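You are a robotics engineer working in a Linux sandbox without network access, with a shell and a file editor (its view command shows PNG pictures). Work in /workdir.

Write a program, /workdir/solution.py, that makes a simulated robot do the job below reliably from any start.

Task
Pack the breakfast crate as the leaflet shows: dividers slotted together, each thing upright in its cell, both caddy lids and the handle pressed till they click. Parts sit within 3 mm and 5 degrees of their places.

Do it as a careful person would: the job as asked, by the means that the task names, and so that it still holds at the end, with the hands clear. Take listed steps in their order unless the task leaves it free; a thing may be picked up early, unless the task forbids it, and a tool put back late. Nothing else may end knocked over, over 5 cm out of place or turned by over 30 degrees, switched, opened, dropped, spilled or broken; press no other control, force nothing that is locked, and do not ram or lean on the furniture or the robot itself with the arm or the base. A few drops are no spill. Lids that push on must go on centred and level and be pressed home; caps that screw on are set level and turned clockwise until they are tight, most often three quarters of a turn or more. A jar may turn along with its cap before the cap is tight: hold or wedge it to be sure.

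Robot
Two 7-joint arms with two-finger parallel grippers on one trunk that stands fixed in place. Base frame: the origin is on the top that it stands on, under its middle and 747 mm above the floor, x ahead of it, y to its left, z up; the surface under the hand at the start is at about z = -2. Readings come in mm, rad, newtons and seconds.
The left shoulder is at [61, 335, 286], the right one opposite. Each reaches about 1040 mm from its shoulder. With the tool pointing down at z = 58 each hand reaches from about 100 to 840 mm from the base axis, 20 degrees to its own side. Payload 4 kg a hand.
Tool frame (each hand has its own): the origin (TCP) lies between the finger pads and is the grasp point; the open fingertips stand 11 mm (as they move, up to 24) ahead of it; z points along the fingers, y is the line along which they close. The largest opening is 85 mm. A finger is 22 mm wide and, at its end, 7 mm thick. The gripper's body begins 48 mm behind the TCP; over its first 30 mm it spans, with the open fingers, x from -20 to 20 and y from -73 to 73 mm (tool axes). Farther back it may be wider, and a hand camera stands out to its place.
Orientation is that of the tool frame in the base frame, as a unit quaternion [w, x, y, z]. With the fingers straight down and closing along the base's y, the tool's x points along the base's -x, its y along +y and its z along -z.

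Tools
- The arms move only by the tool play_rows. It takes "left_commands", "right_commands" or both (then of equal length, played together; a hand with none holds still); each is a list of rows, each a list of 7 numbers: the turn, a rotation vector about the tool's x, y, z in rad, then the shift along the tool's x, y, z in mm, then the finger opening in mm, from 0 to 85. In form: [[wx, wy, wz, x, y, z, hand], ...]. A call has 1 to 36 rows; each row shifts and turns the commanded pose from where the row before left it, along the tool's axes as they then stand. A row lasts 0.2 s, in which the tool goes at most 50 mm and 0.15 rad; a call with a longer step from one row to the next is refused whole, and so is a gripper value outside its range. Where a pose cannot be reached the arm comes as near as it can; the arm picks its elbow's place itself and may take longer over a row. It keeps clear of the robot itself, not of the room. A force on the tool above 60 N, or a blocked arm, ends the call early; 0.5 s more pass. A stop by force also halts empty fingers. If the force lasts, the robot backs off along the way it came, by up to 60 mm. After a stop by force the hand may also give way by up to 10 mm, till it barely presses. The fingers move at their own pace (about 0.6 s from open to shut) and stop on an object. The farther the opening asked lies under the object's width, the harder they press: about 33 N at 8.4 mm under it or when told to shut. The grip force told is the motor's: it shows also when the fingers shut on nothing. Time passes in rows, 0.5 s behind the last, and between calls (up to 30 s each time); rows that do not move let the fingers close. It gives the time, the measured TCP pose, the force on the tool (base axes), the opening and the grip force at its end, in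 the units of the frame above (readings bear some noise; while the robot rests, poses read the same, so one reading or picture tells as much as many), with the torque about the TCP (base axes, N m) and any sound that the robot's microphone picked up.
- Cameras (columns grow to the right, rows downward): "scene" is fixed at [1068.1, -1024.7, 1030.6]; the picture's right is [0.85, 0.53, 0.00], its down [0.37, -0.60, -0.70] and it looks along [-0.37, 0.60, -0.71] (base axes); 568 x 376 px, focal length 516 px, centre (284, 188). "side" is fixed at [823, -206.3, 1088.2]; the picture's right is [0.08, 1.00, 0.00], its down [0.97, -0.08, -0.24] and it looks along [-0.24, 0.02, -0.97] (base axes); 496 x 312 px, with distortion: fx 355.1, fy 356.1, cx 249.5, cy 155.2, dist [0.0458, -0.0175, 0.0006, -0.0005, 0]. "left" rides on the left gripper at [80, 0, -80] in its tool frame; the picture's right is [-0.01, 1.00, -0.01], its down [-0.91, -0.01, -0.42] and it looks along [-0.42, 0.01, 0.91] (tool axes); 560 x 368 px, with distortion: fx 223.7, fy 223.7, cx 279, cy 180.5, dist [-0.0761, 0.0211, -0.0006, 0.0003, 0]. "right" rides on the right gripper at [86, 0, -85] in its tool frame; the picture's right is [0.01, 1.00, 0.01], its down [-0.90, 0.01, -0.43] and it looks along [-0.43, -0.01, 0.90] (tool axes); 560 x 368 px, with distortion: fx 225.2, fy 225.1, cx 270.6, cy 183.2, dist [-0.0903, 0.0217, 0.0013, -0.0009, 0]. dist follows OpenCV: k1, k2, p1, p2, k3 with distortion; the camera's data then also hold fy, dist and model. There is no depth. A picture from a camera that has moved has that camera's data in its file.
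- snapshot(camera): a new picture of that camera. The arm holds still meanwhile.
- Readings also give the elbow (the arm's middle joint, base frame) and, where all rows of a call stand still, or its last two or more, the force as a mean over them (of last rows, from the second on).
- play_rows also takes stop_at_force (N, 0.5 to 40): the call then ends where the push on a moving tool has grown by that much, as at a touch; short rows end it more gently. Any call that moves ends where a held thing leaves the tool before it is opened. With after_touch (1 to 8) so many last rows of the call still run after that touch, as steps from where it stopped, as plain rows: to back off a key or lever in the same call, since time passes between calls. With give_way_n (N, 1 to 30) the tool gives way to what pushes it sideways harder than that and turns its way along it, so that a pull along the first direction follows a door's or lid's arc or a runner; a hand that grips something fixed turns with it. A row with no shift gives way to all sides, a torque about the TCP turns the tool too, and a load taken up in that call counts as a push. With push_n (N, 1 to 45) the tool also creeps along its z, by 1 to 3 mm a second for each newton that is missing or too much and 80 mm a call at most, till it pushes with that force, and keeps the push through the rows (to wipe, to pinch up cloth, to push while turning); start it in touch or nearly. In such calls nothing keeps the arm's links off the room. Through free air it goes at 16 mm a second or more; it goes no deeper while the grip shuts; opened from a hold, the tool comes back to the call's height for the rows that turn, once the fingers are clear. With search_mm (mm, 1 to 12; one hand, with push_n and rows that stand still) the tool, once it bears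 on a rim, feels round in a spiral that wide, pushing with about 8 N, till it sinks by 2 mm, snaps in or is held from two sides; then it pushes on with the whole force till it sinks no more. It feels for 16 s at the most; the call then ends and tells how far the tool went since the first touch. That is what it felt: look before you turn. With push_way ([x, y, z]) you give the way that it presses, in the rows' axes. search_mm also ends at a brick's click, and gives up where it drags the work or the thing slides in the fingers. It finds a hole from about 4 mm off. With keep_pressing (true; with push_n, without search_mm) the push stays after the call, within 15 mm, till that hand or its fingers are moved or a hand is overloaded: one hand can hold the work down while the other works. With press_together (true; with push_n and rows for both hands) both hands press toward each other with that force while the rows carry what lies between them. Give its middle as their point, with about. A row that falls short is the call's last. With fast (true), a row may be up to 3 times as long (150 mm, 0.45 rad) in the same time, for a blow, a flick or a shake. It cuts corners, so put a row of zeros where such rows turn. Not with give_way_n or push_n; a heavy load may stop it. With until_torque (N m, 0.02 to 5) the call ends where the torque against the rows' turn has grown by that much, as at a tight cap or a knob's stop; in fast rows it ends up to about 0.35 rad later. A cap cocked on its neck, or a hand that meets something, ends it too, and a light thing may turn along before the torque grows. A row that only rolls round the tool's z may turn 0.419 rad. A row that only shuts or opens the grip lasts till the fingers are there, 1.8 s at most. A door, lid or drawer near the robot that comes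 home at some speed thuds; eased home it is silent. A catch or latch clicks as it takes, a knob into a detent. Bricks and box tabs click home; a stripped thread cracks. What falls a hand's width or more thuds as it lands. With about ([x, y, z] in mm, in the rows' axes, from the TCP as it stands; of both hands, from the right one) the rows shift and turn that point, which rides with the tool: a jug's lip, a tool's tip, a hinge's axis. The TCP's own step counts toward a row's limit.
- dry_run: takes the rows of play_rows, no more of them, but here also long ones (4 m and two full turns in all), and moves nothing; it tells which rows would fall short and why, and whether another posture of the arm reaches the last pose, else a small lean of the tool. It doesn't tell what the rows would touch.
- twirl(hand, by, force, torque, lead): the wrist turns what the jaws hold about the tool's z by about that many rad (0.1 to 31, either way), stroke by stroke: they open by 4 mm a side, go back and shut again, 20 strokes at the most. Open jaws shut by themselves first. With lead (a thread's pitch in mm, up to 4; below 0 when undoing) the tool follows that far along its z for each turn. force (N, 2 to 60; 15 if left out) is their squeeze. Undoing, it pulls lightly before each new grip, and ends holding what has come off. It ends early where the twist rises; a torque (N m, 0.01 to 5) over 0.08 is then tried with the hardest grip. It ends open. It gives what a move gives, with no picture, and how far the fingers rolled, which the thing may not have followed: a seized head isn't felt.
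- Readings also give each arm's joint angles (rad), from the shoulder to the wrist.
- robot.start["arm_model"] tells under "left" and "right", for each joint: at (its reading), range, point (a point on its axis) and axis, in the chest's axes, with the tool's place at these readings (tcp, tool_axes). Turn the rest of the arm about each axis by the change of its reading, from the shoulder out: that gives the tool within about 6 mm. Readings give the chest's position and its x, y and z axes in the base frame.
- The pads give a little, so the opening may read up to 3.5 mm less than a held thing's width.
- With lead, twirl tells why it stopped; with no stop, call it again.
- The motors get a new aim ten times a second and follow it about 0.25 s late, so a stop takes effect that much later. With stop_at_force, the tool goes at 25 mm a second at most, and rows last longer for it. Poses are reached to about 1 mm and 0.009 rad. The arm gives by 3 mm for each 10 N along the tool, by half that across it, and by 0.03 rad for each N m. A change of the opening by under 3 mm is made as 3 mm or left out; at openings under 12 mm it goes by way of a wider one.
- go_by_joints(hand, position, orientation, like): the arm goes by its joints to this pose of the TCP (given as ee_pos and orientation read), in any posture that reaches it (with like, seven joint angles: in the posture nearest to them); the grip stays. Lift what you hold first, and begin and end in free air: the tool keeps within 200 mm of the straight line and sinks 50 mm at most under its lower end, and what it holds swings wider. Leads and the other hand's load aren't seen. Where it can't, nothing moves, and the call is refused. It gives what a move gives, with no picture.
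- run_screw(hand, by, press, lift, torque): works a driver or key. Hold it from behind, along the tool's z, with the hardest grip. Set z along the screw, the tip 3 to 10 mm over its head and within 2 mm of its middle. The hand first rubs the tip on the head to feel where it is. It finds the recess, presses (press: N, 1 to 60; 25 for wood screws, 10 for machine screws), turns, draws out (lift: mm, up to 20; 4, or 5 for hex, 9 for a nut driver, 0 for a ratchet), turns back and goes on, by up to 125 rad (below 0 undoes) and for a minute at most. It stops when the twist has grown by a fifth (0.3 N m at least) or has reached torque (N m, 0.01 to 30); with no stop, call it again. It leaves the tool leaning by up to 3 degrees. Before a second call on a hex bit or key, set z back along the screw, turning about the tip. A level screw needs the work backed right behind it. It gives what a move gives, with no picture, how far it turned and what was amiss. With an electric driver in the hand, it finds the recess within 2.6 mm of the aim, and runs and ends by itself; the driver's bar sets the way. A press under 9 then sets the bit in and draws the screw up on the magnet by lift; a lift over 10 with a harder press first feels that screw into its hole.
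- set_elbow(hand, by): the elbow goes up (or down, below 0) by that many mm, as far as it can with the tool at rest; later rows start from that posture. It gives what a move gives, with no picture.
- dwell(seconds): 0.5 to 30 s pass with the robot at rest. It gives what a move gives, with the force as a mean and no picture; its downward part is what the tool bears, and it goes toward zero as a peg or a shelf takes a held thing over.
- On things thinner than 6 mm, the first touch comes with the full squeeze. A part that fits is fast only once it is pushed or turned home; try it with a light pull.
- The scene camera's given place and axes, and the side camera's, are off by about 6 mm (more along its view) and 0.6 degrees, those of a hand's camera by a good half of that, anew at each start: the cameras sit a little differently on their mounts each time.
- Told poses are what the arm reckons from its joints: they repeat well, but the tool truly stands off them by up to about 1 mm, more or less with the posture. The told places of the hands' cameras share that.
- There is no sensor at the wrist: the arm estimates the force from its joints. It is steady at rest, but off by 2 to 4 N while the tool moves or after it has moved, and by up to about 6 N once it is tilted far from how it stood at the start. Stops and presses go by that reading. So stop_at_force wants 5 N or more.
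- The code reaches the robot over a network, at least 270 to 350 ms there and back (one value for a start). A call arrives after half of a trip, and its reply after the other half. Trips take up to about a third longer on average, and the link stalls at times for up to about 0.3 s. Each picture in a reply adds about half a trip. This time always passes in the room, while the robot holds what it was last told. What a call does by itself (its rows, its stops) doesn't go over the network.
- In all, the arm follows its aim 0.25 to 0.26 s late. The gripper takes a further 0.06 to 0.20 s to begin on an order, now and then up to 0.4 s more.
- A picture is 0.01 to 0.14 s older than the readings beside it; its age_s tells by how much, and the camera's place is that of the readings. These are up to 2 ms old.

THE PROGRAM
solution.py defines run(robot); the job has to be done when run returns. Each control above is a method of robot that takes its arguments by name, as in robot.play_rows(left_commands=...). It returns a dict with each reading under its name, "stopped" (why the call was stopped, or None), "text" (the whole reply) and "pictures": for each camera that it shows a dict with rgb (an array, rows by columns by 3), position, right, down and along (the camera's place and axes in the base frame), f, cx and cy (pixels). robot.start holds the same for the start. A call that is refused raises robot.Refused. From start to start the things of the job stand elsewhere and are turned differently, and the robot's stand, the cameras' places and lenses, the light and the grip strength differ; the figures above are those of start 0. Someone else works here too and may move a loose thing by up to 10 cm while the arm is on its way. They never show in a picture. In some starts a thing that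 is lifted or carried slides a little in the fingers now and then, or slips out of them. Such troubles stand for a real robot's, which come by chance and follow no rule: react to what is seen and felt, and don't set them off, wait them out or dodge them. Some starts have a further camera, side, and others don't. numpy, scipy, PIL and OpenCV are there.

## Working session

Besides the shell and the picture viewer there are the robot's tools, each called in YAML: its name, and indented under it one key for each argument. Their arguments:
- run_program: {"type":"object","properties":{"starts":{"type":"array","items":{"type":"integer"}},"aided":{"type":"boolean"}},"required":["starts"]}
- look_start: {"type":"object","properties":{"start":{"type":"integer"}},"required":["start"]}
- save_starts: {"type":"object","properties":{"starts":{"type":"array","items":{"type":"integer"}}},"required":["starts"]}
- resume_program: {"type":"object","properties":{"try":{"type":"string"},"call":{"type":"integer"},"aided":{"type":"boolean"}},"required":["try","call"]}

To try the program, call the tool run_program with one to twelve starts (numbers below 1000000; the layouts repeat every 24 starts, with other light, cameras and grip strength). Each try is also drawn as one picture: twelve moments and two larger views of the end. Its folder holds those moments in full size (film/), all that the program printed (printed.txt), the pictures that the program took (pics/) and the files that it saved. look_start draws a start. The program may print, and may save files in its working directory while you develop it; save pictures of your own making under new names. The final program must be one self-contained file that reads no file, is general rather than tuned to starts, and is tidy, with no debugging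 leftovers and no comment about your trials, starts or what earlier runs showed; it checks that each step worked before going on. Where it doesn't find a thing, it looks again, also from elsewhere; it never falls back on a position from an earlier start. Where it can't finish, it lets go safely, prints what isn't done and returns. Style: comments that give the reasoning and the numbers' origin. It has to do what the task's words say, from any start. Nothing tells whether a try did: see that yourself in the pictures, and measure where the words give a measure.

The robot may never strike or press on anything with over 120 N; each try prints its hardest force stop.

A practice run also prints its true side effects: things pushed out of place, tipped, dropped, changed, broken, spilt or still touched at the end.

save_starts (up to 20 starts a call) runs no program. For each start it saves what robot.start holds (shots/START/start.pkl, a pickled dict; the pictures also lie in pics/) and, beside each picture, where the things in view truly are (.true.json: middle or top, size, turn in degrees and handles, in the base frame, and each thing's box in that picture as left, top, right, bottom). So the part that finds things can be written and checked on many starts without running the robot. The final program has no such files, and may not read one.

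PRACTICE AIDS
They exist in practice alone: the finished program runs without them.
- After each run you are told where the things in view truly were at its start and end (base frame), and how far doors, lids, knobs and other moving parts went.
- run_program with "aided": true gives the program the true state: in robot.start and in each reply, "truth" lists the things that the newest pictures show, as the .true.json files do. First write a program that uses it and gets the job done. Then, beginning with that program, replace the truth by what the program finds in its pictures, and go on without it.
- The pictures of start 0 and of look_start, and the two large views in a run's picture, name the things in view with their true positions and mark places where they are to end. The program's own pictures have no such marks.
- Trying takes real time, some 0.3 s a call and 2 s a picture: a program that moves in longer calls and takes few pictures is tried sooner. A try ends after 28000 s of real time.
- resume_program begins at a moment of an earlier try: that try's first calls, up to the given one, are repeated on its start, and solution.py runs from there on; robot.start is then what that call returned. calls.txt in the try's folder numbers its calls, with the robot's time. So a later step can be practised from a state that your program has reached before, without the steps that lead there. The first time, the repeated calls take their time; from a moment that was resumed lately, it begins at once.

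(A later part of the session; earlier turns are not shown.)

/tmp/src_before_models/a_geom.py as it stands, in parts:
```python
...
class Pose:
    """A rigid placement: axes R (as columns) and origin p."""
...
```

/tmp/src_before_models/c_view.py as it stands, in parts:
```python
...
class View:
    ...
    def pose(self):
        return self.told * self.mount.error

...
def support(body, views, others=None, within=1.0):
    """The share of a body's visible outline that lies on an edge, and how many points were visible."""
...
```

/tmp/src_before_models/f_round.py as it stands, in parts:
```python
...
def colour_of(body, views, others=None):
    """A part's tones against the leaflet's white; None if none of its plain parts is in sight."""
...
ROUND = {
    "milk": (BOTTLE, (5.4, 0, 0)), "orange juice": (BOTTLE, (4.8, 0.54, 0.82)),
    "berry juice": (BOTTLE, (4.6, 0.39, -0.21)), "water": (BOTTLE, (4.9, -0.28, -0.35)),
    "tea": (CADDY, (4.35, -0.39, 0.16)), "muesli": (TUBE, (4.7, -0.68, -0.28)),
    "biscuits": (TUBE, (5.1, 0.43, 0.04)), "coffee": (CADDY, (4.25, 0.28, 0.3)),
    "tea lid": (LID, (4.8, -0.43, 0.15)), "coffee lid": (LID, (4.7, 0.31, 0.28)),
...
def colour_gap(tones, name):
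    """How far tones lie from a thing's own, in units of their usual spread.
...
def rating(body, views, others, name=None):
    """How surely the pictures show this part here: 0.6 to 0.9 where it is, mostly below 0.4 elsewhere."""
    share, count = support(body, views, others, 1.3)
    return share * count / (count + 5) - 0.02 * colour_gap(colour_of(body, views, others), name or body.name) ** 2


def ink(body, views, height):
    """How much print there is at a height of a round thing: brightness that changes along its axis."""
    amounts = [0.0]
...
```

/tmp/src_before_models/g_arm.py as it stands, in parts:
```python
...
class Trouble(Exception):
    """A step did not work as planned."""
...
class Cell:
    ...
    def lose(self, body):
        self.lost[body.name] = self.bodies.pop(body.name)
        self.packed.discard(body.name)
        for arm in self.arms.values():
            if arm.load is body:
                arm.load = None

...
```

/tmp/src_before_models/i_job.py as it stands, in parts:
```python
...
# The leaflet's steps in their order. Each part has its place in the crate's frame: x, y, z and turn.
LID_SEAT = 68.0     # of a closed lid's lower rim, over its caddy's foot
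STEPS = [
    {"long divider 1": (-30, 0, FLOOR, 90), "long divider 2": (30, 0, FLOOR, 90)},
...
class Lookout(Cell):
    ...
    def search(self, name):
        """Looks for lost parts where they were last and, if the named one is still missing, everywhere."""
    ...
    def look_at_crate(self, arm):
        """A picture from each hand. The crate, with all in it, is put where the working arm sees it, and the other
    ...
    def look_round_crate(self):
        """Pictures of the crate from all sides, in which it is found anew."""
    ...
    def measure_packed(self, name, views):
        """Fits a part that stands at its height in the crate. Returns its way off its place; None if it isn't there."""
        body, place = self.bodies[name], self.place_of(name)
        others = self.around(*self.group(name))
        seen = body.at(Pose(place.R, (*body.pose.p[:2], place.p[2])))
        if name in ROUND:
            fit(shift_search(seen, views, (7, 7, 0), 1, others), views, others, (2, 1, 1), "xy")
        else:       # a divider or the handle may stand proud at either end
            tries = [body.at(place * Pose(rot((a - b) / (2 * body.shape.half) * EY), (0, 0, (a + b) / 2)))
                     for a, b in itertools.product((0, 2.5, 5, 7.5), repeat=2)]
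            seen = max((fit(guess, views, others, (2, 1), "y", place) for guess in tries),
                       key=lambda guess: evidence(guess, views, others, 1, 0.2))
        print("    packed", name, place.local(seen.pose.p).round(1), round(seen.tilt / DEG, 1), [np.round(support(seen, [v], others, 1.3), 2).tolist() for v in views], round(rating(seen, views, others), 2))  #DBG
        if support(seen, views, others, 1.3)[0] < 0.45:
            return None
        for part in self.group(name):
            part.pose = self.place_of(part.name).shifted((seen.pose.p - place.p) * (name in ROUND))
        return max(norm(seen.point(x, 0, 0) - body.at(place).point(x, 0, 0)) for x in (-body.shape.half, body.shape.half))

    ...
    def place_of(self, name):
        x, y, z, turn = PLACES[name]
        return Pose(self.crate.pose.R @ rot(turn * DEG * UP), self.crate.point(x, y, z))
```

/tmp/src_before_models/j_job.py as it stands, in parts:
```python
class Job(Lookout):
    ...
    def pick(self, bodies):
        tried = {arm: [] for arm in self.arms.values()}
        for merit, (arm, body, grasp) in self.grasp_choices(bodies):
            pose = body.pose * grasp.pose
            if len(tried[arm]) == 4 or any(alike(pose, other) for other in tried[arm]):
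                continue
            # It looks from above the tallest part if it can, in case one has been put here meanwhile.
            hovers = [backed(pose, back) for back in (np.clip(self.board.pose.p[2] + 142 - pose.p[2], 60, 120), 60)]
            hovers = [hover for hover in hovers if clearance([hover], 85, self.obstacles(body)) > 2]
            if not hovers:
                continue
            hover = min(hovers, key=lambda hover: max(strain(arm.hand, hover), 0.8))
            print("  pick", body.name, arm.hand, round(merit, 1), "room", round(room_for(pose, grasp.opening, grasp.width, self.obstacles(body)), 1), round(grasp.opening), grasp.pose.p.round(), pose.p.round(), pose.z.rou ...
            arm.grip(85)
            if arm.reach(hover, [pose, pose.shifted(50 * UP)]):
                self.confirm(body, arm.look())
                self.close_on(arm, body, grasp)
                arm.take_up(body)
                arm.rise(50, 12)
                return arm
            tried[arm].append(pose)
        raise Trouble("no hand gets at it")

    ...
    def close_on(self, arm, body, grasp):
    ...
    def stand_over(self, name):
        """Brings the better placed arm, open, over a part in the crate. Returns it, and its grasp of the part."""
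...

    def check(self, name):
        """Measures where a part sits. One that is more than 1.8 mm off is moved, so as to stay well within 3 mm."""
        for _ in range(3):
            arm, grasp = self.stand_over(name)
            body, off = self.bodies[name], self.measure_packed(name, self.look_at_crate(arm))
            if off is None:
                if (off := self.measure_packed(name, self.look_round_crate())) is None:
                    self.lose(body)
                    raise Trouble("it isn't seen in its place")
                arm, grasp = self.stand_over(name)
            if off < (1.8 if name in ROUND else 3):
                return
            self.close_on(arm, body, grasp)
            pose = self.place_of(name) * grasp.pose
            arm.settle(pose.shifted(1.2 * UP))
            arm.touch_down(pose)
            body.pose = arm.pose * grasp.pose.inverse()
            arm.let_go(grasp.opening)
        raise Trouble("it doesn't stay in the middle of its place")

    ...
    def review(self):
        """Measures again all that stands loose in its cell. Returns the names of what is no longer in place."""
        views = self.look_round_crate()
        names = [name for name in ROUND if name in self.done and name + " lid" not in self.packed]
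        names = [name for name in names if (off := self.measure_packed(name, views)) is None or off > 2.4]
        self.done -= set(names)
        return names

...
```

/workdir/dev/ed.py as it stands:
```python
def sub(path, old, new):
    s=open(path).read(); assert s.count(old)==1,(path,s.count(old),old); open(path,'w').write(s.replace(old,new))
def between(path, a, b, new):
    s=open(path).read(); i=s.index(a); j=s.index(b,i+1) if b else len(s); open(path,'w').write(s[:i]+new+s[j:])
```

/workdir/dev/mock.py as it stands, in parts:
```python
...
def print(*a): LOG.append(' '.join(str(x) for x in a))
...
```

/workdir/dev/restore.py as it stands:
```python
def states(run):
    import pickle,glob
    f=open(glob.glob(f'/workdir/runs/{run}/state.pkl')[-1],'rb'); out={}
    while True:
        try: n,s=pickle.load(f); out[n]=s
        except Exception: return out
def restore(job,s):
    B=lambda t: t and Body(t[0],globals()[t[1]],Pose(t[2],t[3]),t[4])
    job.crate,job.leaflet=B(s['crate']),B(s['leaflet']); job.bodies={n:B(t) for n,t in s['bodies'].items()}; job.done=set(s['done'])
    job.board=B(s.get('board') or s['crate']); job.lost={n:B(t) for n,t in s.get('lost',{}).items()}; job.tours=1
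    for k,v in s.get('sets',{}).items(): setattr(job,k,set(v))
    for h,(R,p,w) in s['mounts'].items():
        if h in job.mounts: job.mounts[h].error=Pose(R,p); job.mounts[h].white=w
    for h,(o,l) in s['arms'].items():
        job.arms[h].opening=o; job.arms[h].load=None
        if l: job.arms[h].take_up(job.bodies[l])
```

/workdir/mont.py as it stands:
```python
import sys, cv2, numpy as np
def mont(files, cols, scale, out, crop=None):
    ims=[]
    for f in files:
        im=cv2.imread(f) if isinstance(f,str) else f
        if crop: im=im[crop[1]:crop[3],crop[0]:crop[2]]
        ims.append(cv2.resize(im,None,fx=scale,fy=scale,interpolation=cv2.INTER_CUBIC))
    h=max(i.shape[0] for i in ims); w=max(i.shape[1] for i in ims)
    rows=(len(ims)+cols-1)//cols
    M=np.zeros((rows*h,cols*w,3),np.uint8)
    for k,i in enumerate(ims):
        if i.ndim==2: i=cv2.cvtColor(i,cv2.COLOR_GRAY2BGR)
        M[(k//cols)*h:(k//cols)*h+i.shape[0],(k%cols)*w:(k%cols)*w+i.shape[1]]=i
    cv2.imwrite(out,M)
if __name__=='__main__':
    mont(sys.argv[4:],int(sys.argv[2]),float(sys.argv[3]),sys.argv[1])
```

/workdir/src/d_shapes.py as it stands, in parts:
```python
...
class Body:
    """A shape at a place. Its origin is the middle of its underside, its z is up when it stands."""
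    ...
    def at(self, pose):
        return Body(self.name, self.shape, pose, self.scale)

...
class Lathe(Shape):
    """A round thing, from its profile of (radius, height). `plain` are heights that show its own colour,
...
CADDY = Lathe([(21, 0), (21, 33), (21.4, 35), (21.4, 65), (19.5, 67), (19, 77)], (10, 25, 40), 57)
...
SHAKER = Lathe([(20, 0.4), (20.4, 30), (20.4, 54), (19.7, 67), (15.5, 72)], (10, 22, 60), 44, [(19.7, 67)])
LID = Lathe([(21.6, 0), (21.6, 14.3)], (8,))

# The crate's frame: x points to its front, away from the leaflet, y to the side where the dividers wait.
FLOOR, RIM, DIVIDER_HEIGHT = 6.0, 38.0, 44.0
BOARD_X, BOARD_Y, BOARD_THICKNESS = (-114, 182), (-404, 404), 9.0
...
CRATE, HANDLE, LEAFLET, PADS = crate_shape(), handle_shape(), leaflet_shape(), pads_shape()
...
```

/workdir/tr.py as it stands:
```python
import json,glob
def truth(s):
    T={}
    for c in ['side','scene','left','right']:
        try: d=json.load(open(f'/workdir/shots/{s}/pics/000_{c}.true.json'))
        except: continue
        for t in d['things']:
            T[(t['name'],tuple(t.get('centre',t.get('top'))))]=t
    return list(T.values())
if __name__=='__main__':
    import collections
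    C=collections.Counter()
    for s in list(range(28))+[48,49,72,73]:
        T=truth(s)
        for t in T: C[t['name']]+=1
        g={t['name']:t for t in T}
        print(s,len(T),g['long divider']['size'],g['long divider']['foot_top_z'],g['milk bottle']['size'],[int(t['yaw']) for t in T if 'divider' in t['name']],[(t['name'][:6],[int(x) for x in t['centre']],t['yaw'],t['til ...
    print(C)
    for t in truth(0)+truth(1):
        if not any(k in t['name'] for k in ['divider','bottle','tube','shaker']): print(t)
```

```bash
cd /workdir && cat src/a_geom.py src/b_hand.py src/c_view.py
```

```text
import functools
import heapq
import itertools

import cv2
import numpy as np
from scipy import ndimage
from scipy.spatial.transform import Rotation

# ----------------------------------------------------------------------------------------------
# Geometry. Lengths are in mm, angles in rad, everything in the robot's base frame unless said.
# ----------------------------------------------------------------------------------------------

DEG = np.pi / 180
EX, EY, UP = np.eye(3)


def vec(*values):
    return np.array(values, float)


def norm(v):
    v = np.asarray(v)
    return np.sqrt(v @ v if v.ndim == 1 else (v * v).sum(-1))


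def unit(v):
    return v / (norm(v)[..., None] + 1e-12)


def cross(a, b):
    (ax, ay, az), (bx, by, bz) = a.T, b.T
    return np.array([ay * bz - az * by, az * bx - ax * bz, ax * by - ay * bx]).T


def rot(rotvec):
    return cv2.Rodrigues(np.asarray(rotvec, float))[0]


def rotvec(R):
    return Rotation.from_matrix(R).as_rotvec()


def wrap(angle):
    return (angle + np.pi) % (2 * np.pi) - np.pi


def heading(v):
    return np.arctan2(v[1], v[0])


def level(angle):
    return vec(np.cos(angle), np.sin(angle), 0)


def angle_between(a, b):
    return np.arctan2(norm(cross(a, b)), a @ b)


def turn_onto(a, b):
    """The smallest rotation that takes the direction a onto b."""
    axis = cross(a, b)
    if norm(axis) < 1e-9:
        axis = cross(a, EX if abs(a[0]) < 0.9 else EY)
    return rot(unit(axis) * angle_between(a, b))


def best_apart(points, scores, spacing, most, least):
    """Indices of the best points, no two of them closer than `spacing`."""
    order = np.argsort(-scores)[:np.count_nonzero(scores > least)]
    chosen = []
    while len(order) and len(chosen) < most:
        chosen.append(order[0])
        order = order[norm(points[order] - points[order[0]]) > spacing]
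    return chosen


class Pose:
    """A rigid placement: axes R (as columns) and origin p."""

    def __init__(self, R=np.eye(3), p=(0, 0, 0)):
        self.R, self.p = R, np.array(p, float)

    def __call__(self, points):
        return np.asarray(points, float) @ self.R.T + self.p

    def __mul__(self, other):
        return Pose(self.R @ other.R, self(other.p))

    def inverse(self):
        return Pose(self.R.T, -self.p @ self.R)

    def local(self, points):
        return (points - self.p) @ self.R

    def shifted(self, by):
        return Pose(self.R, self.p + by)

    def turned(self, R, about):
        return Pose(R @ self.R, about + R @ (self.p - about))

    def toward(self, other, share):
        return Pose(self.R @ rot(share * rotvec(self.R.T @ other.R)), self.p + share * (other.p - self.p))

    def gap(self, other):
        """Distance and angle to another pose."""
        return norm(other.p - self.p), np.arccos(np.clip((np.sum(self.R * other.R) - 1) / 2, -1, 1))

    @property
    def x(self):
        return self.R[:, 0]

    @property
    def y(self):
        return self.R[:, 1]

    @property
    def z(self):
        return self.R[:, 2]


def backed(pose, distance):
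    return pose.shifted(-distance * pose.z)


class Solids:
    """A set of boxes and cylinders; it tells distances and what is hidden behind it."""

    def __init__(self, centre, axes, half, is_round):
        self.centre, self.axes, self.half, self.is_round = centre, axes, half, is_round

    @staticmethod
    def box(x, y, z):
        spans = np.array([x, y, z], float)
        return Solids(spans.mean(1)[None], np.eye(3)[None], np.ptp(spans, axis=1)[None] / 2, np.array([False]))

    @staticmethod
    def rod(a, b, radius):
        a, b = np.asarray(a, float), np.asarray(b, float)
        return Solids((a + b)[None] / 2, turn_onto(UP, unit(b - a))[None],
                      vec(radius, radius, norm(b - a) / 2)[None], np.array([True]))

    @staticmethod
    def join(sets):
        sets = list(sets) or [Solids.box((0, 1), (0, 1), (-9000, -8999))]
        return Solids(*(np.concatenate([getattr(s, key) for s in sets])
                        for key in ("centre", "axes", "half", "is_round")))

    def placed(self, pose, scale=1.0):
        return Solids(pose(self.centre * scale), pose.R @ self.axes, self.half * scale, self.is_round)

    def grown(self, by):
        return Solids(self.centre, self.axes, self.half + by, self.is_round)

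    def only(self, keep):
        return Solids(self.centre[keep], self.axes[keep], self.half[keep], self.is_round[keep])

    def surface(self, pitch):
        """Points all over the solids' surfaces."""
        clouds = []
        for centre, axes, half, is_round in zip(self.centre, self.axes, self.half, self.is_round):
            cube = np.array(list(itertools.product(*(np.linspace(-1, 1, 2 + int(2 * h / pitch)) for h in half))))
            cube = cube[np.abs(cube).max(1) == 1]
            if is_round:
                cube[:, :2] = unit(cube[:, :2]) * np.abs(cube[:, :2]).max(1, keepdims=True)
            clouds.append(centre + (cube * half) @ axes.T)
        return np.concatenate(clouds)

    def _local(self, points):
        """The points in each solid's axes: three arrays, solids by points."""
        rows = self.axes.transpose(2, 0, 1)
        return (rows @ points.T - (rows * self.centre).sum(-1)[..., None]).astype(np.float32)

    def distances(self, points):
        """Signed distances, solids by points."""
        x, y, z = np.abs(self._local(points))
        half = self.half.astype(np.float32)
        r = self.is_round
        x[r], y[r] = np.hypot(x[r], y[r]), -1e4
        x, y, z = x - half[:, :1], y - half[:, 1:2], z - half[:, 2:]
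        outside = np.sqrt(np.maximum(x, 0) ** 2 + np.maximum(y, 0) ** 2 + np.maximum(z, 0) ** 2)
        return outside + np.minimum(np.maximum(np.maximum(x, y), z), 0)

    def distance(self, points):
        return self.distances(np.atleast_2d(points)).min(0, initial=1e4)

    def near(self, points, reach):
        return self.only(self.distances(np.atleast_2d(points)).min(1) < reach)

    def hides(self, points, eye, grow=0.0):
        """For each point: does its line of sight from the eye cross a solid (grown by so much)?"""
        if not len(points) or not len(self.half):
            return np.zeros(len(points), bool)
        start = self._local(points)
        way = self._local(eye[None]) - start
        way[np.abs(way) < 1e-6] = 1e-6
        half = np.maximum(self.half + grow, 0.01).T[..., None].astype(np.float32)
        middle, spread = -start / way, half / np.abs(way)
        r = self.is_round
        run = way[0, r] ** 2 + way[1, r] ** 2
        nearest = -(start[0, r] * way[0, r] + start[1, r] * way[1, r]) / run
        inside = half[0, r] ** 2 - (start[0, r] * way[1, r] - start[1, r] * way[0, r]) ** 2 / run
        middle[:2, r] = nearest
        spread[:2, r] = np.sign(inside) * np.sqrt(np.abs(inside) / run)
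        return (np.maximum((middle - spread).max(0), 0) < np.minimum((middle + spread).min(0), 1)).any(0)


# ----------------------------------------------------------------------------------------------
# The hand's shape, in the tool frame. Finger and palm are from the robot's description; linkage,
# camera and wrist were measured in pictures that one hand took of the other.
# ----------------------------------------------------------------------------------------------

def tip_reach(opening):
    """How far the fingertips stand ahead of the TCP: they swing on 57.5 mm links, 11 (open) to 24 mm."""
    return np.sqrt(57.5 ** 2 - (opening / 2 - 5.5) ** 2) - 33


def hand_solids(opening):
    w, tip = opening / 2, tip_reach(opening)
    parts = [Solids.box((-20, 20), (-22, 22), (-75, -48)),
             Solids.box((-22, 22), (-44, 44), (-102, -68)),
             Solids.rod((0, 0, -100), (0, 0, -200), 39),
             Solids.box((37, 72), (-5, 5), (-127, -100)),
             Solids.box((66, 107), (-15, 15), (-119, -80)),
             Solids.box((30, 84), (-47, 47), (-174, -136))]
    for side in (-1, 1):
        parts += [Solids.box((-11, 11), (side * w, side * (w + 7.5)), (tip - 38, tip)),
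                  Solids.box((-8, 8), (side * w, side * (w + 12.5)), (tip - 40, tip - 6)),
                  Solids.box((-14, 14), (side * (w + 2), side * (w + 17)), (tip - 52, tip - 37)),
                  Solids.box((-14, 14), (side * (w + 2), side * (w + 31)), (tip - 58, tip - 43))]
        for width, (y0, z0), (y1, z1) in ((19.5, (13, -77), (w + 7.5, tip - 45)),
                                          (14, (57 + w / 8, -62 - w * 0.6), (w + 25.5, tip - 51))):
            a, b = vec(0, side * y0, z0), vec(0, side * y1, z1)
            link = Solids.box((-width, width), (-6, 6), (-5, norm(b - a) + 4))
            parts.append(link.placed(Pose(turn_onto(UP, unit(b - a)), a)))
    return Solids.join(parts)


# The arm as shoulder, elbow and wrist; lengths and joint ranges are those of the robot's arm model.
SHOULDER = {"left": vec(61, 335, 286), "right": vec(61, -335, 286)}
UPPER_ARM, FOREARM, WRIST_TO_TCP = 421, 314, 310
HANDS = tuple(SHOULDER)
MID_REACH = Pose(p=(480, 0, 0))


PATCH = 16


@functools.cache
def hand_cloud(opening):
    """Points on the hand, and how far each is to stay off things: the farther from the tips, the more.

    For speed they are sorted into patches: also given are the patches' middles, and each point's patch.
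    """
    solids = hand_solids(opening)
    fingers = solids.centre[:, 2] > tip_reach(opening) - 30
    points = np.vstack([solids.only(fingers).surface(3.5), solids.only(~fingers).surface(12)])
    margins = np.r_[np.clip((-points[:, 2] - 10) / 15, 0, 6), 50, 55, 70, 80]
    points = np.vstack([points, [(0, 0, -z) for z in np.linspace(220, WRIST_TO_TCP, 4)]])
    middles = best_apart(points, 1 + margins, PATCH, len(points), 0)
    return points, margins, middles, norm(points[:, None] - points[middles]).argmin(1)


def clearance(poses, opening, obstacles, cargo=()):
    """The least room that the hand, and points that it carries, have at these poses; 40 mm at the most."""
    points, margins, middles, patch = hand_cloud(round(opening))
    room = 40.0
    for pose in poses:
        near = obstacles.near(pose((20, 0, -120)), 320)
        rough = near.distances(pose(points[middles])) - margins[middles]
        room = rough.min(initial=room)
        close = rough < room + PATCH
        if close.any():
            some = close.any(0)[patch]
            room = (near.only(close.any(1)).distance(pose(points[some])) - margins[some]).min(initial=room)
        if len(cargo):
            room = near.near(pose(cargo[::20]), room + 60).distance(pose(cargo)).min(initial=room)
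    return room


def tool_pose(readings, hand):
    w, x, y, z = readings[hand + "_orientation"]
    return Pose(Rotation.from_quat([x, y, z, w]).as_matrix(), readings[hand + "_ee_pos"])


def arm_solids(hand, tool, elbow, opening):
    shoulder, wrist = SHOULDER[hand], tool((0, 0, -WRIST_TO_TCP))
    return Solids.join([hand_solids(np.clip(opening, 0, 85)).placed(tool),
                        Solids.rod(tool((0, 0, -200)), tool((0, 0, -WRIST_TO_TCP - 45)), 55),
                        Solids.rod(wrist, elbow, 55), Solids.rod(elbow, shoulder, 60),
                        Solids.rod(shoulder * (1, 1, 0), shoulder + 50 * UP, 55)])


def robot_solids(readings, hands=HANDS):
    return Solids.join(arm_solids(hand, tool_pose(readings, hand), vec(*readings[hand + "_elbow"]),
                                  readings[hand + "_gripper_width"]) for hand in hands)


# ----------------------------------------------------------------------------------------------
# Pictures, and the fitting of a known shape to the edges in them
# ----------------------------------------------------------------------------------------------

CLEAR_EDGE = 0.05       # a slope of the tones (per pixel) that is surely an edge: five times the grain


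def tones_of(rgb):
    """Brightness and two colour differences, on a log scale so that shade changes them little."""
    # The offset of 25 grey levels keeps the grain of dark parts small. Colour counts about twice as
    # much as brightness, since shadows and wood grain have next to none.
    mix = np.array([[1 / 3, 1 / 3, 1 / 3], [1.2, -1.2, 0], [0.5, 0.5, -1.0]], np.float32)
    return np.log(np.asarray(rgb, np.float32) + 25) @ mix.T


def orientations(tones):
    """Edges as strength (0 to 1) times cosine and sine of twice their normal's angle from the first axis."""
    gx, gy = np.gradient(tones, axis=(0, 1))
    field = np.stack([(gx * gx - gy * gy).sum(-1), 2 * (gx * gy).sum(-1)], -1)
    return field / (norm(field)[..., None] + CLEAR_EDGE ** 2)


class Mount:
    """How a camera truly sits against its told place: a small pose in the camera's own axes."""

    def __init__(self):
        self.error, self.white = Pose(), np.ones(3)


class View:
    """One picture with its camera. `cover` holds those parts of the robot that may be in the way."""

    def __init__(self, picture, mount, cover):
        self.mount = mount
        self.told = Pose(np.array([picture["right"], picture["down"], picture["along"]], float).T,
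                         picture["position"])
        self.cover = cover.only(cover.distances(self.told.p[None])[:, 0] > 25)      # but for its own housing
        self.focal = vec(picture["f"], picture.get("fy", picture["f"]))
        self.centre = vec(picture["cx"], picture["cy"]) - 0.5
        self.lens = np.array(picture.get("dist", np.zeros(5)), float)
        self.rgb = np.asarray(picture["rgb"], np.uint8)
        self.size = vec(*self.rgb.shape[1::-1])

    @property
    def pose(self):
        return self.told * self.mount.error

    def smooth(self):
        return cv2.GaussianBlur(self.rgb.astype(np.float32), (0, 0), 0.6)

    def field(self):
        return orientations(tones_of(self.smooth))

    def open(self):
        """1 where a pixel shows the room, 0 where it shows the robot."""
        width, height = self.size.astype(int)
        pixels = np.stack(np.meshgrid(np.arange(3.5, width, 8), np.arange(3.5, height, 8)), -1)
        far = self.pose.p + 2500 * self.rays(pixels.reshape(-1, 2))
        free = ~self.cover.hides(far, self.pose.p, 3).reshape(pixels.shape[:2])
        return cv2.resize(free.astype(np.uint8), (width, height), interpolation=cv2.INTER_NEAREST)

    def rays(self, pixels):
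        matrix = np.array([[self.focal[0], 0, self.centre[0]], [0, self.focal[1], self.centre[1]], [0, 0, 1]])
        flat = cv2.undistortPoints(np.array(pixels, float)[:, None], matrix, self.lens)[:, 0]
        return unit(np.column_stack([flat, np.ones(len(flat))])) @ self.pose.R.T

    def project(self, points):
        """Pixels of the points, and whether they lie in the picture."""
        q = self.pose.local(points)
        depth = np.maximum(q[..., 2], 1)
        x, y = q[..., 0] / depth, q[..., 1] / depth
        k1, k2, p1, p2, k3 = self.lens
        r = np.minimum(x * x + y * y, 4)
        radial = 1 + r * (k1 + r * (k2 + r * k3)) + 2 * (p1 * y + p2 * x)
        u = (x * radial + p2 * r) * self.focal[0] + self.centre[0]
        v = (y * radial + p1 * r) * self.focal[1] + self.centre[1]
        inside = (depth > 15) & (r < 4) & (u > 3) & (u < self.size[0] - 4) & (v > 3) & (v < self.size[1] - 4)
        return np.stack([u, v], -1), inside

    def sees(self, points, others=None):
        seen = self.project(points)[1]
        seen[seen] = ~self.cover.hides(points[seen], self.pose.p, 2.5)
        if others is not None:
            seen[seen] = ~others.hides(points[seen], self.pose.p, -0.5)
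        return seen

    def sample(self, pixels, image=None):
        """The picture at a table of pixels. OpenCV takes tables of 1 to 32767 rows."""
        if not pixels.size:
            return np.zeros(pixels.shape[:2] + (3,))
        return np.concatenate([cv2.remap(self.smooth if image is None else image, np.float32(pixels[k:k + 30000]), None,
                                         cv2.INTER_LINEAR, borderMode=cv2.BORDER_REPLICATE)
                               for k in range(0, len(pixels), 30000)])


class Edges:
    """The edges that one view shows within `reach` mm of the outline of a body."""

    def __init__(self, body, view, others, reach):
        points, tangents, lighter = body.outline(view.pose.p)
        seen = view.sees(points, others)
        self.view, self.points, self.count = view, points[seen], int(seen.sum())
        if not self.count:
            return
        nearby = view.project(self.points[:, None] + 0.1 * np.eye(4, 3))[0]
        self.pixels, flow = nearby[:, 3], (nearby[:, :3] - nearby[:, 3:]) / 0.1
        along = unit((flow * tangents[seen, :, None]).sum(1))
        across = along[:, ::-1] * (1, -1)
        self.gain = (flow * across[:, None]).sum(-1)       # pixels across the edge for each mm moved
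        limit = np.clip(reach * norm(self.gain), 2, 24)[:, None]
        steps = np.arange(-np.ceil(limit.max()) - 1.5, np.ceil(limit.max()) + 1.6, 0.5)
        line = self.pixels[:, None] + steps[:, None] * across[:, None]
        before, on, after = (view.sample(line + k * along[:, None]) for k in (-1.2, 0, 1.2))
        profile = (before + on + after) / 3
        # An edge lies where the plain grey levels are steepest; the log scale would pull it to the dark side.
        slope = norm(profile[:, 2:] - profile[:, :-2])
        left, mid, right = slope[:, :-2], slope[:, 1:-1], slope[:, 2:]
        offset = steps[2:-2] + 0.25 * (right - left) / np.maximum(2 * mid - left - right, 1e-6)
        peak = (mid >= left) & (mid > right) & (np.abs(offset) <= limit)
        # What changes along the outline as well is texture or another thing's edge, not this one's.
        tones = tones_of(profile)
        rise = tones[:, 3:-1] - tones[:, 1:-3]
        drift = norm(tones_of(after) - tones_of(before))[:, 2:-2] / 2.4
        contrast = np.where(peak, np.maximum(norm(rise) - 1.5 * drift, 0), 0)
        strength = contrast ** 2 / (contrast ** 2 + (CLEAR_EDGE / 2) ** 2)
        strength[rise[..., 0] * (self.gain * lighter[seen]).sum(1)[:, None] < 0] *= 0.2
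        best = (strength * contrast ** 0.3 * (1 - 0.6 * np.minimum((offset / limit) ** 2, 1))).argmax(1)
        rows = np.arange(self.count)
        self.strength = strength[rows, best]
        self.offset = np.where(self.strength > 0, offset[rows, best], 0)


def robust_step(design, offsets, strength, prior_design, prior_offsets, width):
    """Least squares in which offsets far beyond `width` pixels lose their say."""
    step = np.zeros(design.shape[1])
    for spread in (3 * width, 2 * width, width, width, width):
        weight = strength / (1 + ((offsets - design @ step) / spread) ** 2) ** 2
        step = np.linalg.solve((design.T * weight) @ design + prior_design.T @ prior_design,
                               (design.T * weight) @ offsets + prior_design.T @ prior_offsets)
    return step


def fit(body, views, others=None, reaches=(6, 3, 1.5), free="xyzRPY", frame=None):
    """Moves a body onto its edges. `free`: shifts x y z, turns R P Y about these axes, s for size.

    The axes are those of `frame`, or the base's at the body's middle.
    """
    columns = ["xyzRPYs".index(letter) for letter in free]
    damping = np.diag(vec(0.3, 0.3, 0.3, 12, 12, 12, 60)[columns])
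    for reach in reaches:
        found = [e for e in (Edges(body, view, others, reach) for view in views) if e.count]
        if not found:
            break
        views = [e.view for e in found]
        points, gain, offset, strength = (np.concatenate([getattr(e, key) for e in found])
                                          for key in ("points", "gain", "offset", "strength"))
        axes = frame or Pose(p=body.middle)
        design = np.column_stack([gain @ axes.R, cross(points - axes.p, gain) @ axes.R,
                                  (gain * (points - body.pose.p)).sum(1)])
        step = np.zeros(7)
        step[columns] = robust_step(design[:, columns], offset, strength, damping, np.zeros(len(columns)),
                                    np.maximum(0.4 * reach * norm(gain), 0.9))
        body.pose = body.pose.turned(rot(axes.R @ step[3:6]), axes.p).shifted(axes.R @ step[:3])
        body.scale *= 1 + step[6]
    return body


def support(body, views, others=None, within=1.0):
    """The share of a body's visible outline that lies on an edge, and how many points were visible."""
    hits = count = 0
    for view in views:
        edges = Edges(body, view, others, 1.5 * within)
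        if edges.count:
            width = np.maximum(within * norm(edges.gain), 1.0)
            hits += (edges.strength * np.exp(-0.5 * (edges.offset / width) ** 4)).sum()
            count += edges.count
    return hits / max(count, 1), count


def evidence(body, views, others, within=1.3, chance=0.4):
    """How many more points of a body's outline lie on edges than the share that does so by chance."""
    share, count = support(body, views, others, within)
    return (share - chance) * count


def edge_votes(view, points, tangents):
    """For points (tries by outline points): how well an edge runs along the tangents there, -1 to 1."""
    pixels, inside = view.project(points)
    middle = points[len(points) // 2]
    du, dv = unit(view.project(middle + 0.1 * tangents)[0] - view.project(middle)[0]).T
    field = view.sample(pixels, view.field)
    return (field[..., 0] * (du * du - dv * dv) - field[..., 1] * (2 * du * dv)) * inside


def shift_search(body, views, reach, pitch, others=None, axes=np.eye(3)):
    """Tries a body at all shifts within `reach` along the three axes and leaves it at the best."""
    counts = itertools.product(*(range(-int(r / pitch), int(r / pitch) + 1) for r in reach))
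    shifts = pitch * np.array(list(counts)) @ axes.T
    score = -1e-6 * norm(shifts)
    for view in views:
        points, tangents, _ = body.outline(view.pose.p)
        seen = np.flatnonzero(view.sees(points, others))[::1 + len(points) // 80]
        if len(seen):
            score += np.maximum(edge_votes(view, points[seen] + shifts[:, None], tangents[seen]), 0).sum(1)
    body.pose = body.pose.shifted(shifts[score.argmax()])
    return body


def finger_view(views, camera):
    """The mean of one hand's pictures, in its tool frame: the open fingers stay sharp, the room blurs.

    The camera's mount is shifted so that the pads lie where they are known to be.
    """
    last = views[-1]
    picture = dict(rgb=np.mean([view.rgb for view in views], 0), position=camera.p, right=camera.x, down=camera.y,
                   along=camera.z, f=last.focal[0], fy=last.focal[1], cx=last.centre[0] + 0.5,
                   cy=last.centre[1] + 0.5, dist=last.lens)
    view = View(picture, last.mount, Solids.join([]))
    pads = shift_search(Body("pads", PADS, Pose(), 1.0), [view], (13, 13, 13), 1.3)
    fit(pads, [view], reaches=(1.5, 1), free="xyz")
    view.mount.error = view.mount.error * Pose(p=-pads.pose.p @ camera.R)
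    return view


def calibrate(crate, views, finger_views, reaches=(3, 2, 1.5, 1.5)):
    """Fits the crate and the cameras' mounts together.

    The fingers tell where a camera sits. An error in its aim turns with the wrist while the crate
    stays, so pictures from several turns of the wrist tell that. The priors are the told 3.5 mm and
    0.35 degrees, taken three times as firmly because neighbouring edge points err together.
    """
    mounts = [view.mount for view in finger_views]
    pads = Body("pads", PADS, Pose(), 1.0)
    firmness = 3 / vec(3.5, 3.5, 3.5, *[0.35 * DEG] * 3)
    prior = np.diag(np.concatenate([vec(0.1, 0.1, 0.1, 5, 30)] + [firmness] * len(mounts)))
    for reach in reaches:
        found = [Edges(crate, view, None, reach) for view in views] + [Edges(pads, v, None, 1) for v in finger_views]
        found = [e for e in found if e.count]
        blocks = []
        for e in found:
            camera, arm = e.view.pose, e.points - crate.pose.p
            block = np.zeros((e.count, len(prior)))
            if e.view not in finger_views:
                block[:, :5] = np.column_stack([e.gain, cross(arm, e.gain)[:, 2], (e.gain * arm).sum(1)])
            first = 5 + 6 * mounts.index(e.view.mount)
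            block[:, first:first + 3] = -e.gain @ camera.R
            block[:, first + 3:first + 6] = -cross(e.points - camera.p, e.gain) @ camera.R
            blocks.append(block)
        now = np.concatenate([np.zeros(5)] + [np.r_[m.error.p, rotvec(m.error.R)] for m in mounts])
        step = robust_step(np.concatenate(blocks), np.concatenate([e.offset for e in found]),
                           np.concatenate([e.strength for e in found]), prior, -prior @ now, max(0.4 * reach, 0.9))
        crate.pose = crate.pose.turned(rot(step[3] * UP), crate.pose.p).shifted(step[:3])
        crate.scale *= 1 + step[4]
        for mount, change in zip(mounts, step[5:].reshape(-1, 6)):
            mount.error = mount.error * Pose(rot(change[3:]), change[:3])
```

```bash
cd /workdir && cat dev/rec.py dev/run1.py dev/acc.py dev/ed.py; cat dev/t57.py; ls runs | tail -12; du -sh runs
```

```text
import pickle as _pk, time as _tm, traceback as _tb, re as _re
np.set_printoptions(suppress=True, linewidth=170, legacy='1.25')
class Rec:
    """dev wrapper: records every call"""
    def __init__(s,r):
        s.old=[]
        if RESUME:
            f=open(f'/workdir/runs/{RESUME[0]}/rec.pkl','rb'); s.old=[_pk.load(f) for _ in range(RESUME[1]+1)]
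        s._r=r; s.start=s.old[0][2] if RESUME else r.start; s.Refused=r.Refused; s._f=open('rec.pkl','wb'); s.n=0; s.t0=_tm.time(); s.inside=0
        _pk.dump(('start',{},s.start),s._f); Rec.last=s
    def __getattr__(s,name):
        def f(**kw):
            t=_tm.time()
            try:
                if s.n+1<len(s.old): assert s.old[s.n+1][0]==name; out=s.old[s.n+1][2]
                else: out=getattr(s._r,name)(**kw)
            except s.Refused as e:
                s.n+=1; _pk.dump((name,kw,{'text':str(e)}),s._f); print('      # REFUSED',name,str(e)[:200]); raise
            finally: s.inside+=_tm.time()-t
            s.n+=1
            _pk.dump((name,kw,out),s._f); s._f.flush()
            if name not in ('snapshot','dry_run'):
                odd=[l for l in out['text'].split('\n') if l.strip() and not _re.match(r'(clock|left_|right_|chest|left joints|right joints)',l)]
                t=' / '.join(odd).replace('the force on the tool changed by as much as was asked','touch').replace("; the commanded pose now lies on the row's line, as far along as the tool got",'')
                if t: print('      #',t[:300])
            return out
        return f
_log=open('log.txt','w'); _print=print
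def print(*a,**k): _print(getattr(getattr(Rec,'last',None),'n',''),*a,**k,file=_log,flush=True)
def _state(job):
    SHN={id(globals()[k]):k for k in 'BOTTLE TUBE CADDY JAR SHAKER LID CRATE HANDLE LEAFLET LONG SHORT'.split()}
    B=lambda b: b and (b.name,SHN[id(b.shape)],b.pose.R,b.pose.p,b.scale)
    return dict(board=B(job.board),lost={n:B(b) for n,b in job.lost.items()},sets={k:set(getattr(job,k,())) for k in ('packed','clicked','vouched')},crate=B(job.crate),leaflet=B(job.leaflet),bodies={n:B(b) for n,b in job.bodies.items()},done=set(getattr(job,'done',())),
        mounts={h:(m.error.R,m.error.p,m.white) for h,m in job.mounts.items()},arms={h:(a.opening,a.load and a.load.name) for h,a in job.arms.items()})
_sf=open('state.pkl','wb')
def _wrap(name):
    old=getattr(Cell,name)
    def new(self,*a,**k):
        _pk.dump((Rec.last.n,_state(self)),_sf); _sf.flush()
        return old(self,*a,**k)
    setattr(Cell,name,new)
_wrap('call'); _wrap('snapshot')

def _begin(robot):
    job=Job(robot)
    if RESUME and RESUME[2]=='state':
        for r in robot.old[1:]:
            _pk.dump(r,robot._f); robot.n+=1
            if 'left_ee_pos' in r[2]: job.readings=r[2]
        S=states(RESUME[0]); restore(job,S[min([k for k in S if k>=RESUME[1]] or [max(S)])])
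    else: job.survey()
    return job
def run(robot):
    robot=Rec(robot)
    try:
        job=_begin(robot)
        print({n:(job.crate.pose.local(b.pose.p)[:2].round().tolist(),round(b.tilt/DEG)) for n,b in job.bodies.items() if b.tilt>.2})
        job.pack()
        job.clear_hands()
        _print('undone',[n for n in PLACES if n not in job.done][:4])
        print('CRATE',job.crate.pose.p,heading(job.crate.pose.x)/DEG,job.crate.scale)
    except Exception: print(_tb.format_exc()); _print('error')
    print('real',_tm.time()-robot.t0,robot.inside)
# usage: acc.py BATCH <<< "start: x y x y ... (16 things in the reply's order)"
import sys,re,glob,numpy as np
N=['milk','orange juice','berry juice','water','tea lid','muesli','biscuits','coffee lid','jam','salt','pepper']
G=np.array([complex(x,y) for x in (-60,0,60) for y in (-90,-30,30,90)][:11])
allerr=[];allm={n:[] for n in N}
for l in sys.stdin:
    if not l.strip(): continue
    open('ends.txt','a').write(sys.argv[1]+' '+l)
    s,*v=map(int,re.findall(r'-?\d+',l)); P=np.array(v[::2])+1j*np.array(v[1::2])
    A=np.c_[G,np.ones(11)]; a,c=np.linalg.lstsq(A,P[5:],rcond=None)[0]
    D=(P[:5]-c)/a; GD=np.round(D.real/30)*30+1j*np.round(D.imag/60)*60
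    log=glob.glob(f'../runs/{sys.argv[1]}_start{s}/log.txt'); L=open(log[0]).read() if log else ''
    m=re.search(r'CRATE \[(.*)\] (\S+) (\S+)',L)
    if m: a=float(m[3])*np.exp(1j*np.radians(float(m[2])))
    c=(P[:5]-a*GD).mean()
    E=(P[5:]-c-a*G)*abs(a)/a
    out=[]
    for n,e in zip(N,E):
        k=re.findall(rf'packed {n} \[(.*?)\]',L)
        me=complex(*map(float,k[-1].split()[:2])) if k else 0
        allerr.append(abs(e)); allm[n].append((e,e-me))
        if abs(e)>1.9: out.append(f'{n} true {e.real:.1f},{e.imag:.1f} ({abs(e):.1f}) seen {me.real:.1f},{me.imag:.1f}')
    print(s,f'max {abs(E).max():.1f} div {abs(P[:5]-c-a*GD).max():.1f}','; '.join(out))
print('rms',np.sqrt(np.mean(np.square(allerr))).round(2))
for n in N:
    M=np.array(allm[n]); print(f'{n:13} mean true {M[:,0].mean():.1f} rms {np.sqrt((abs(M[:,0])**2).mean()):.2f} | true-seen mean {M[:,1].mean():.1f} rms {np.sqrt((abs(M[:,1])**2).mean()):.2f}')
def sub(path, old, new):
    s=open(path).read(); assert s.count(old)==1,(path,s.count(old),old); open(path,'w').write(s.replace(old,new))
def between(path, a, b, new):
    s=open(path).read(); i=s.index(a); j=s.index(b,i+1) if b else len(s); open(path,'w').write(s[:i]+new+s[j:])
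# replays the survey's finding on recorded pictures and compares with what the run found
from L import *
for run in sorted(os.path.basename(p) for g in sys.argv[1:] for p in glob.glob('/workdir/runs/'+g)):
    P=Past(run); n=min([k for k,s in P.S.items() if s['leaflet']] or [0])
    if not n: continue
    j=P.at(n); V=[P.view(k) for k in P.shots(0,n)][-18:]; old=j.bodies; j.bodies={}
    views={h:[v for v in V if v.name==h] for h in HANDS}
    j.find(set(PLACES) - set(ROUND), views["left"], j.board.point(20, 300, 0), 260)
    j.find(ROUND, views["right"] + views["left"][:1], j.board.point(-20, -220, 0), 470)
    r={k:rating(b,best_views(V,b.middle,7),j.around(b)) for k,b in j.bodies.items()}
    d={k:min(norm(b.top-o.top) for q,o in old.items() if q.split()[0]==k.split()[0] and o.shape is b.shape) for k,b in j.bodies.items()}
    print(run,set(PLACES)-set(r) or '',round(r.get('handle',0),2),'mean',round(np.mean(list(r.values())),3),[(k,round(float(v),2)) for k,v in sorted(r.items(),key=lambda p:p[1])[:2]],{k:round(float(v),1) for k,v in d.items() if v>2.2},flush=True)
017_start116
017_start117
017_start118
017_start119
018_start115
018_start120
018_start121
018_start122
018_start123
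018_start124
018_start125
018_start126
5.8G	runs
```

```bash
cd /workdir && cat dev/t59.py; cat dev/L.py | head -60; grep -h "packed " runs/018*/log.txt | grep -v divider | grep -v handle | python -c "
import sys,re,numpy as np
v=[np.hypot(*map(float,re.search(r'\[(.*?)\]',l)[1].split()[:2])) for l in sys.stdin]
print(np.histogram(v,[0,.4,.8,1.2,1.6,2,2.4,3,9]))"
```

```text
from L import *
import re
N=['milk','orange juice','berry juice','water','tea lid','muesli','biscuits','coffee lid','jam','salt','pepper']
G=np.array([complex(x,y) for x in (-60,0,60) for y in (-90,-30,30,90)][:11])
CLOSED=Lathe([(21,-68),(21,-35),(21.4,-33),(21.4,-3),(21.6,0),(21.6,14.3)],(8,))
res={}
for l in open('ends.txt'):
    bt,s,*v=re.findall(r'-?\d+',l); v=list(map(int,v)); Q=np.array(v[::2])+1j*np.array(v[1::2])
    if not os.path.exists(f'../runs/{bt}_start{s}/rec.pkl'): continue
    P=Past(f'{bt}_start{s}'); S=P.shots()[-4:]; j=P.at(S[-1]+1)
    a=j.crate.scale*np.exp(1j*heading(j.crate.pose.x)); D=(Q[:5]-Q[:5].mean())/a; GD=np.round(D.real/30)*30+1j*np.round(D.imag/60)*60
    E=(Q[5:]-(Q[:5]-a*GD).mean()-a*G)*abs(a)/a
    for anchor in (0,1):
        V=[P.view(k) for k in S]; o=j.around(j.crate)
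        for v in V*anchor:
            c=fit(j.crate.at(j.crate.pose),[v],o,(2,1.5,1),'xyY'); v.told=j.crate.pose*c.pose.inverse()*v.told
        for n,e in zip(N,E):
            for sh in [SHAPES[n]]+[CLOSED]*('lid' in n):
                pl=j.place_of(n); b=Body(n,sh,pl,j.crate.scale); ot=j.around(*j.group(n))
                fit(shift_search(b,V,(7,7,0),1,ot),V,ot,(2,1,1),'xy'); m=complex(*pl.local(b.pose.p)[:2])
                res.setdefault((n if 'lid' in n else 'other',anchor,sh is CLOSED),[]).append(e-m)
for k,r in sorted(res.items()):
    r=np.array(r); print(k,r.mean().round(2),np.sqrt((abs(r)**2).mean()).round(2),abs(r).max().round(1))
import glob,sys,pickle,json,time,os
sys.path[:0]=['/workdir','/workdir/dev']
for f in sorted(glob.glob('/workdir/src/*.py')): exec(compile(open(f).read(),f,'exec'))
from mont import mont
from tr import truth
np.set_printoptions(precision=2,suppress=True,linewidth=170)
def rectv(v,o,ex,ey,xr,yr,sc,grid=10,gain=1):
    xs=np.arange(xr[0],xr[1],1/sc); ys=np.arange(yr[0],yr[1],1/sc)
    P=np.array(o)+xs[None,:,None]*np.array(ex)+ys[:,None,None]*np.array(ey)
    uv=v.project(P)[0].astype('f')
    im=cv2.remap(v.rgb[...,::-1].copy(),uv[...,0],uv[...,1],cv2.INTER_CUBIC)
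    im=(255*(im/255.)**(1/gain)).astype(np.uint8)
    if grid:
        for x in range(int(np.ceil(xr[0]/grid))*grid,xr[1],grid):
            for y in range(int(np.ceil(yr[0]/grid))*grid,yr[1],grid):
                cv2.circle(im,(int((x-xr[0])*sc),int((y-yr[0])*sc)),2 if x%(5*grid)==0 and y%(5*grid)==0 else 1,(0,0,255) if x==0 or y==0 else (0,255,0),-1)
    return im
def overlay(v,bodies,sc=2,gain=1.3,others=None,names=False):
    im=cv2.resize((255*(v.rgb[...,::-1]/255.)**(1/gain)).astype(np.uint8),None,fx=sc,fy=sc,interpolation=cv2.INTER_CUBIC)
    for b in bodies:
        e=Edges(b,v,others(b) if others else None,1.5)
        if not e.count: continue
        for p,o,s in zip(e.pixels,e.offset,e.strength):
            cv2.circle(im,tuple((((p+.5)*sc-.5)*8).astype(int)),7,(0,255,0) if s>.5 and abs(o)<1.2 else (0,0,255),-1,cv2.LINE_AA,3)
        if names: cv2.putText(im,b.name,tuple((e.pixels.mean(0)*sc).astype(int)),0,.45,(0,255,255),1,cv2.LINE_AA)
    return im
def records(run):
    f=open(glob.glob(f'/workdir/runs/{run}/rec.pkl')[-1],'rb'); out=[]
    while True:
        try: out.append(pickle.load(f))
        except Exception: return out
def load(run):
    R=records(run); rd=R[0][2]; M={c:Mount() for c in rd['pictures']}
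    first=[View(p,M[c],robot_solids(rd)) for c,p in rd['pictures'].items()]
    for v,c in zip(first,rd['pictures']): v.name=c
    V=[]
    for i,(n,kw,o) in enumerate(R[1:]):
        if n=='snapshot':
            c=kw['camera']; V.append(View(o['pictures'][c],M[c],robot_solids(rd))); V[-1].name=c; V[-1].rd=rd; V[-1].call=i+1
        elif 'clock' in o: rd=o
    return first,V,M
def prep(run,cache=True):
    first,V,M=load(run); cf=f'/workdir/runs/{run}/cal.pkl'
    if cache and os.path.exists(cf):
        c,E=pickle.load(open(cf,'rb'))
        for h in E: M[h].error=Pose(*E[h])
        return Body('crate',CRATE,Pose(c[0],c[1]),c[2]),[v for v in V if v.name in HANDS][:18],V,M
    crate=find_crate(first); H=[v for v in V if v.name in HANDS][:18]
    FV=[finger_view([v for v in H if v.name==h],tool_pose(u.rd,h).inverse()*u.told) for h in HANDS for u in [[v for v in H if v.name==h][0]]]
    crate=sharpen_crate(crate,H)
    calibrate(crate,H,FV)
    pickle.dump(((crate.pose.R,crate.pose.p,crate.scale),{h:(M[h].error.R,M[h].error.p) for h in M}),open(cf,'wb'))
    return crate,H,V,M
def surveys(): return sorted([os.path.basename(os.path.dirname(p)) for p in glob.glob('/workdir/runs/00[5-9]*/rec.pkl') if '005_start12' not in p],key=lambda r:int(r.split('start')[1])%24)
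SH={'bottle':BOTTLE,'tube':TUBE,'caddy':CADDY,'jar':JAR,'shaker':SHAKER}
def true_bodies(T,crate):
    out=[]
    for t in T:
        c=vec(*t['centre']); k=t['name'].split()[-1]
        if k=='divider':
(array([49, 93, 88, 63, 21,  7,  3,  1]), array([0. , 0.4, 0.8, 1.2, 1.6, 2. , 2.4, 3. , 9. ]))
```

```bash
cd /workdir && PYTHONPATH=dev python - <<'E'
from ed import *
between('src/j_job.py','    def check(self, name):','            self.close_on(arm, body, grasp)\n            pose = self.place_of(name) * grasp.pose','''    def check(self, name):
        """Measures where a part sits, and moves one that is off the middle of its place.

        The cameras err by 0.6 mm as a rule and by 1.5 at the most, so a loose thing has to be seen well within the
        3 mm that are allowed. Dividers are held by their slots, and a handle that has clicked by its sockets.
        """
        for limit in (1.2, 1.5, 1.8, 2.2) if name in ROUND else (3, 3, 3):
            arm, grasp = self.stand_over(name)
            body, off = self.bodies[name], self.measure_packed(name, self.look_at_crate(arm))
            if off is None:
                if (off := self.measure_packed(name, self.look_round_crate())) is None:
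                    self.lose(body)
                    raise Trouble("it isn't seen in its place")
                arm, grasp = self.stand_over(name)
            if off < limit or body.shape is HANDLE:
                return
''')
sub('src/j_job.py','is None or off > 2.4]','is None or off > 1.8]')
sub('src/d_shapes.py','''LID = Lathe([(21.6, 0), (21.6, 14.3)], (8,))
''','''LID = Lathe([(21.6, 0), (21.6, 14.3)], (8,))
LID_SEAT = 68.0     # of a closed lid's lower rim, over its caddy's foot
LID_ON_CADDY = Lathe([*(CADDY.profile[:4] - (0, LID_SEAT)), *LID.profile], LID.plain)
''')
sub('src/i_job.py',"LID_SEAT = 68.0     # of a closed lid's lower rim, over its caddy's foot\n","")
sub('src/i_job.py','''        seen = body.at(Pose(place.R, (*body.pose.p[:2], place.p[2])))
        if name in ROUND:
''','''        if name in ROUND:
            shape = LID_ON_CADDY if body.shape is LID else body.shape
            seen = Body(name, shape, Pose(place.R, (*body.pose.p[:2], place.p[2])), body.scale)
''')
sub('src/f_round.py','''    share, count = support(body, views, others, 1.3)
    return share * count / (count + 5) - 0.02 * colour_gap(colour_of(body, views, others), name or body.name) ** 2
''','''    share, count = support(body, views, others, 1.3)
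    penalty = 0.02 * colour_gap(colour_of(body, views, others), name or body.name) ** 2
    if isinstance(body.shape, Lathe):       # a shiny flank may mirror the table, so a clear outline outweighs any colour
        penalty = 0.35 * np.tanh(penalty / 0.35)
    return share * count / (count + 5) - penalty
''')
E
cat dev/L.py | sed -n 60,140p
```

```text
        if k=='divider':
            sh=LONG if 'long' in t['name'] else SHORT; R=rot(t['yaw']*DEG*UP)
        else:
            sh=SH[k]; a=level((t['yaw']+90)*DEG)
            if a@(c-crate.point(35,-250,0))<0: a=-a
            R=turn_onto(UP,a*np.sin(t['tilt']*DEG)+UP*np.cos(t['tilt']*DEG))
        out.append(Body(t['name'].split()[0],sh,Pose(R,c-R[:,2]*sh.height*crate.scale/2),crate.scale))
    return out
def start_of(run): return int(run.split('start')[1].split('_')[0])
exec(open('/workdir/dev/restore.py').read())
class Past:
    """offline access to a recorded run"""
    def __init__(s,run):
        s.R=records(run); s.S=states(run); s.start=s.R[0][2]; s.job=Job(s)
    def at(s,n):
        s.job.readings=[o for _,_,o in s.R[:n+1] if 'clock' in o and 'left_ee_pos' in o][-1]
        restore(s.job,s.S[min([k for k in s.S if k>=n] or [max(s.S)])]); return s.job
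    def view(s,n):
        rd=[o for _,_,o in s.R[:n+1] if 'clock' in o and 'left_ee_pos' in o][-1]; c=s.R[n][1]['camera']
        v=View(s.R[n][2]['pictures'][c],s.job.mounts[c],robot_solids(rd)); v.name=c; v.call=n; return v
    def shots(s,a=0,b=10**6): return [i for i,r in enumerate(s.R) if r[0]=='snapshot' and a<=i<=b]
```

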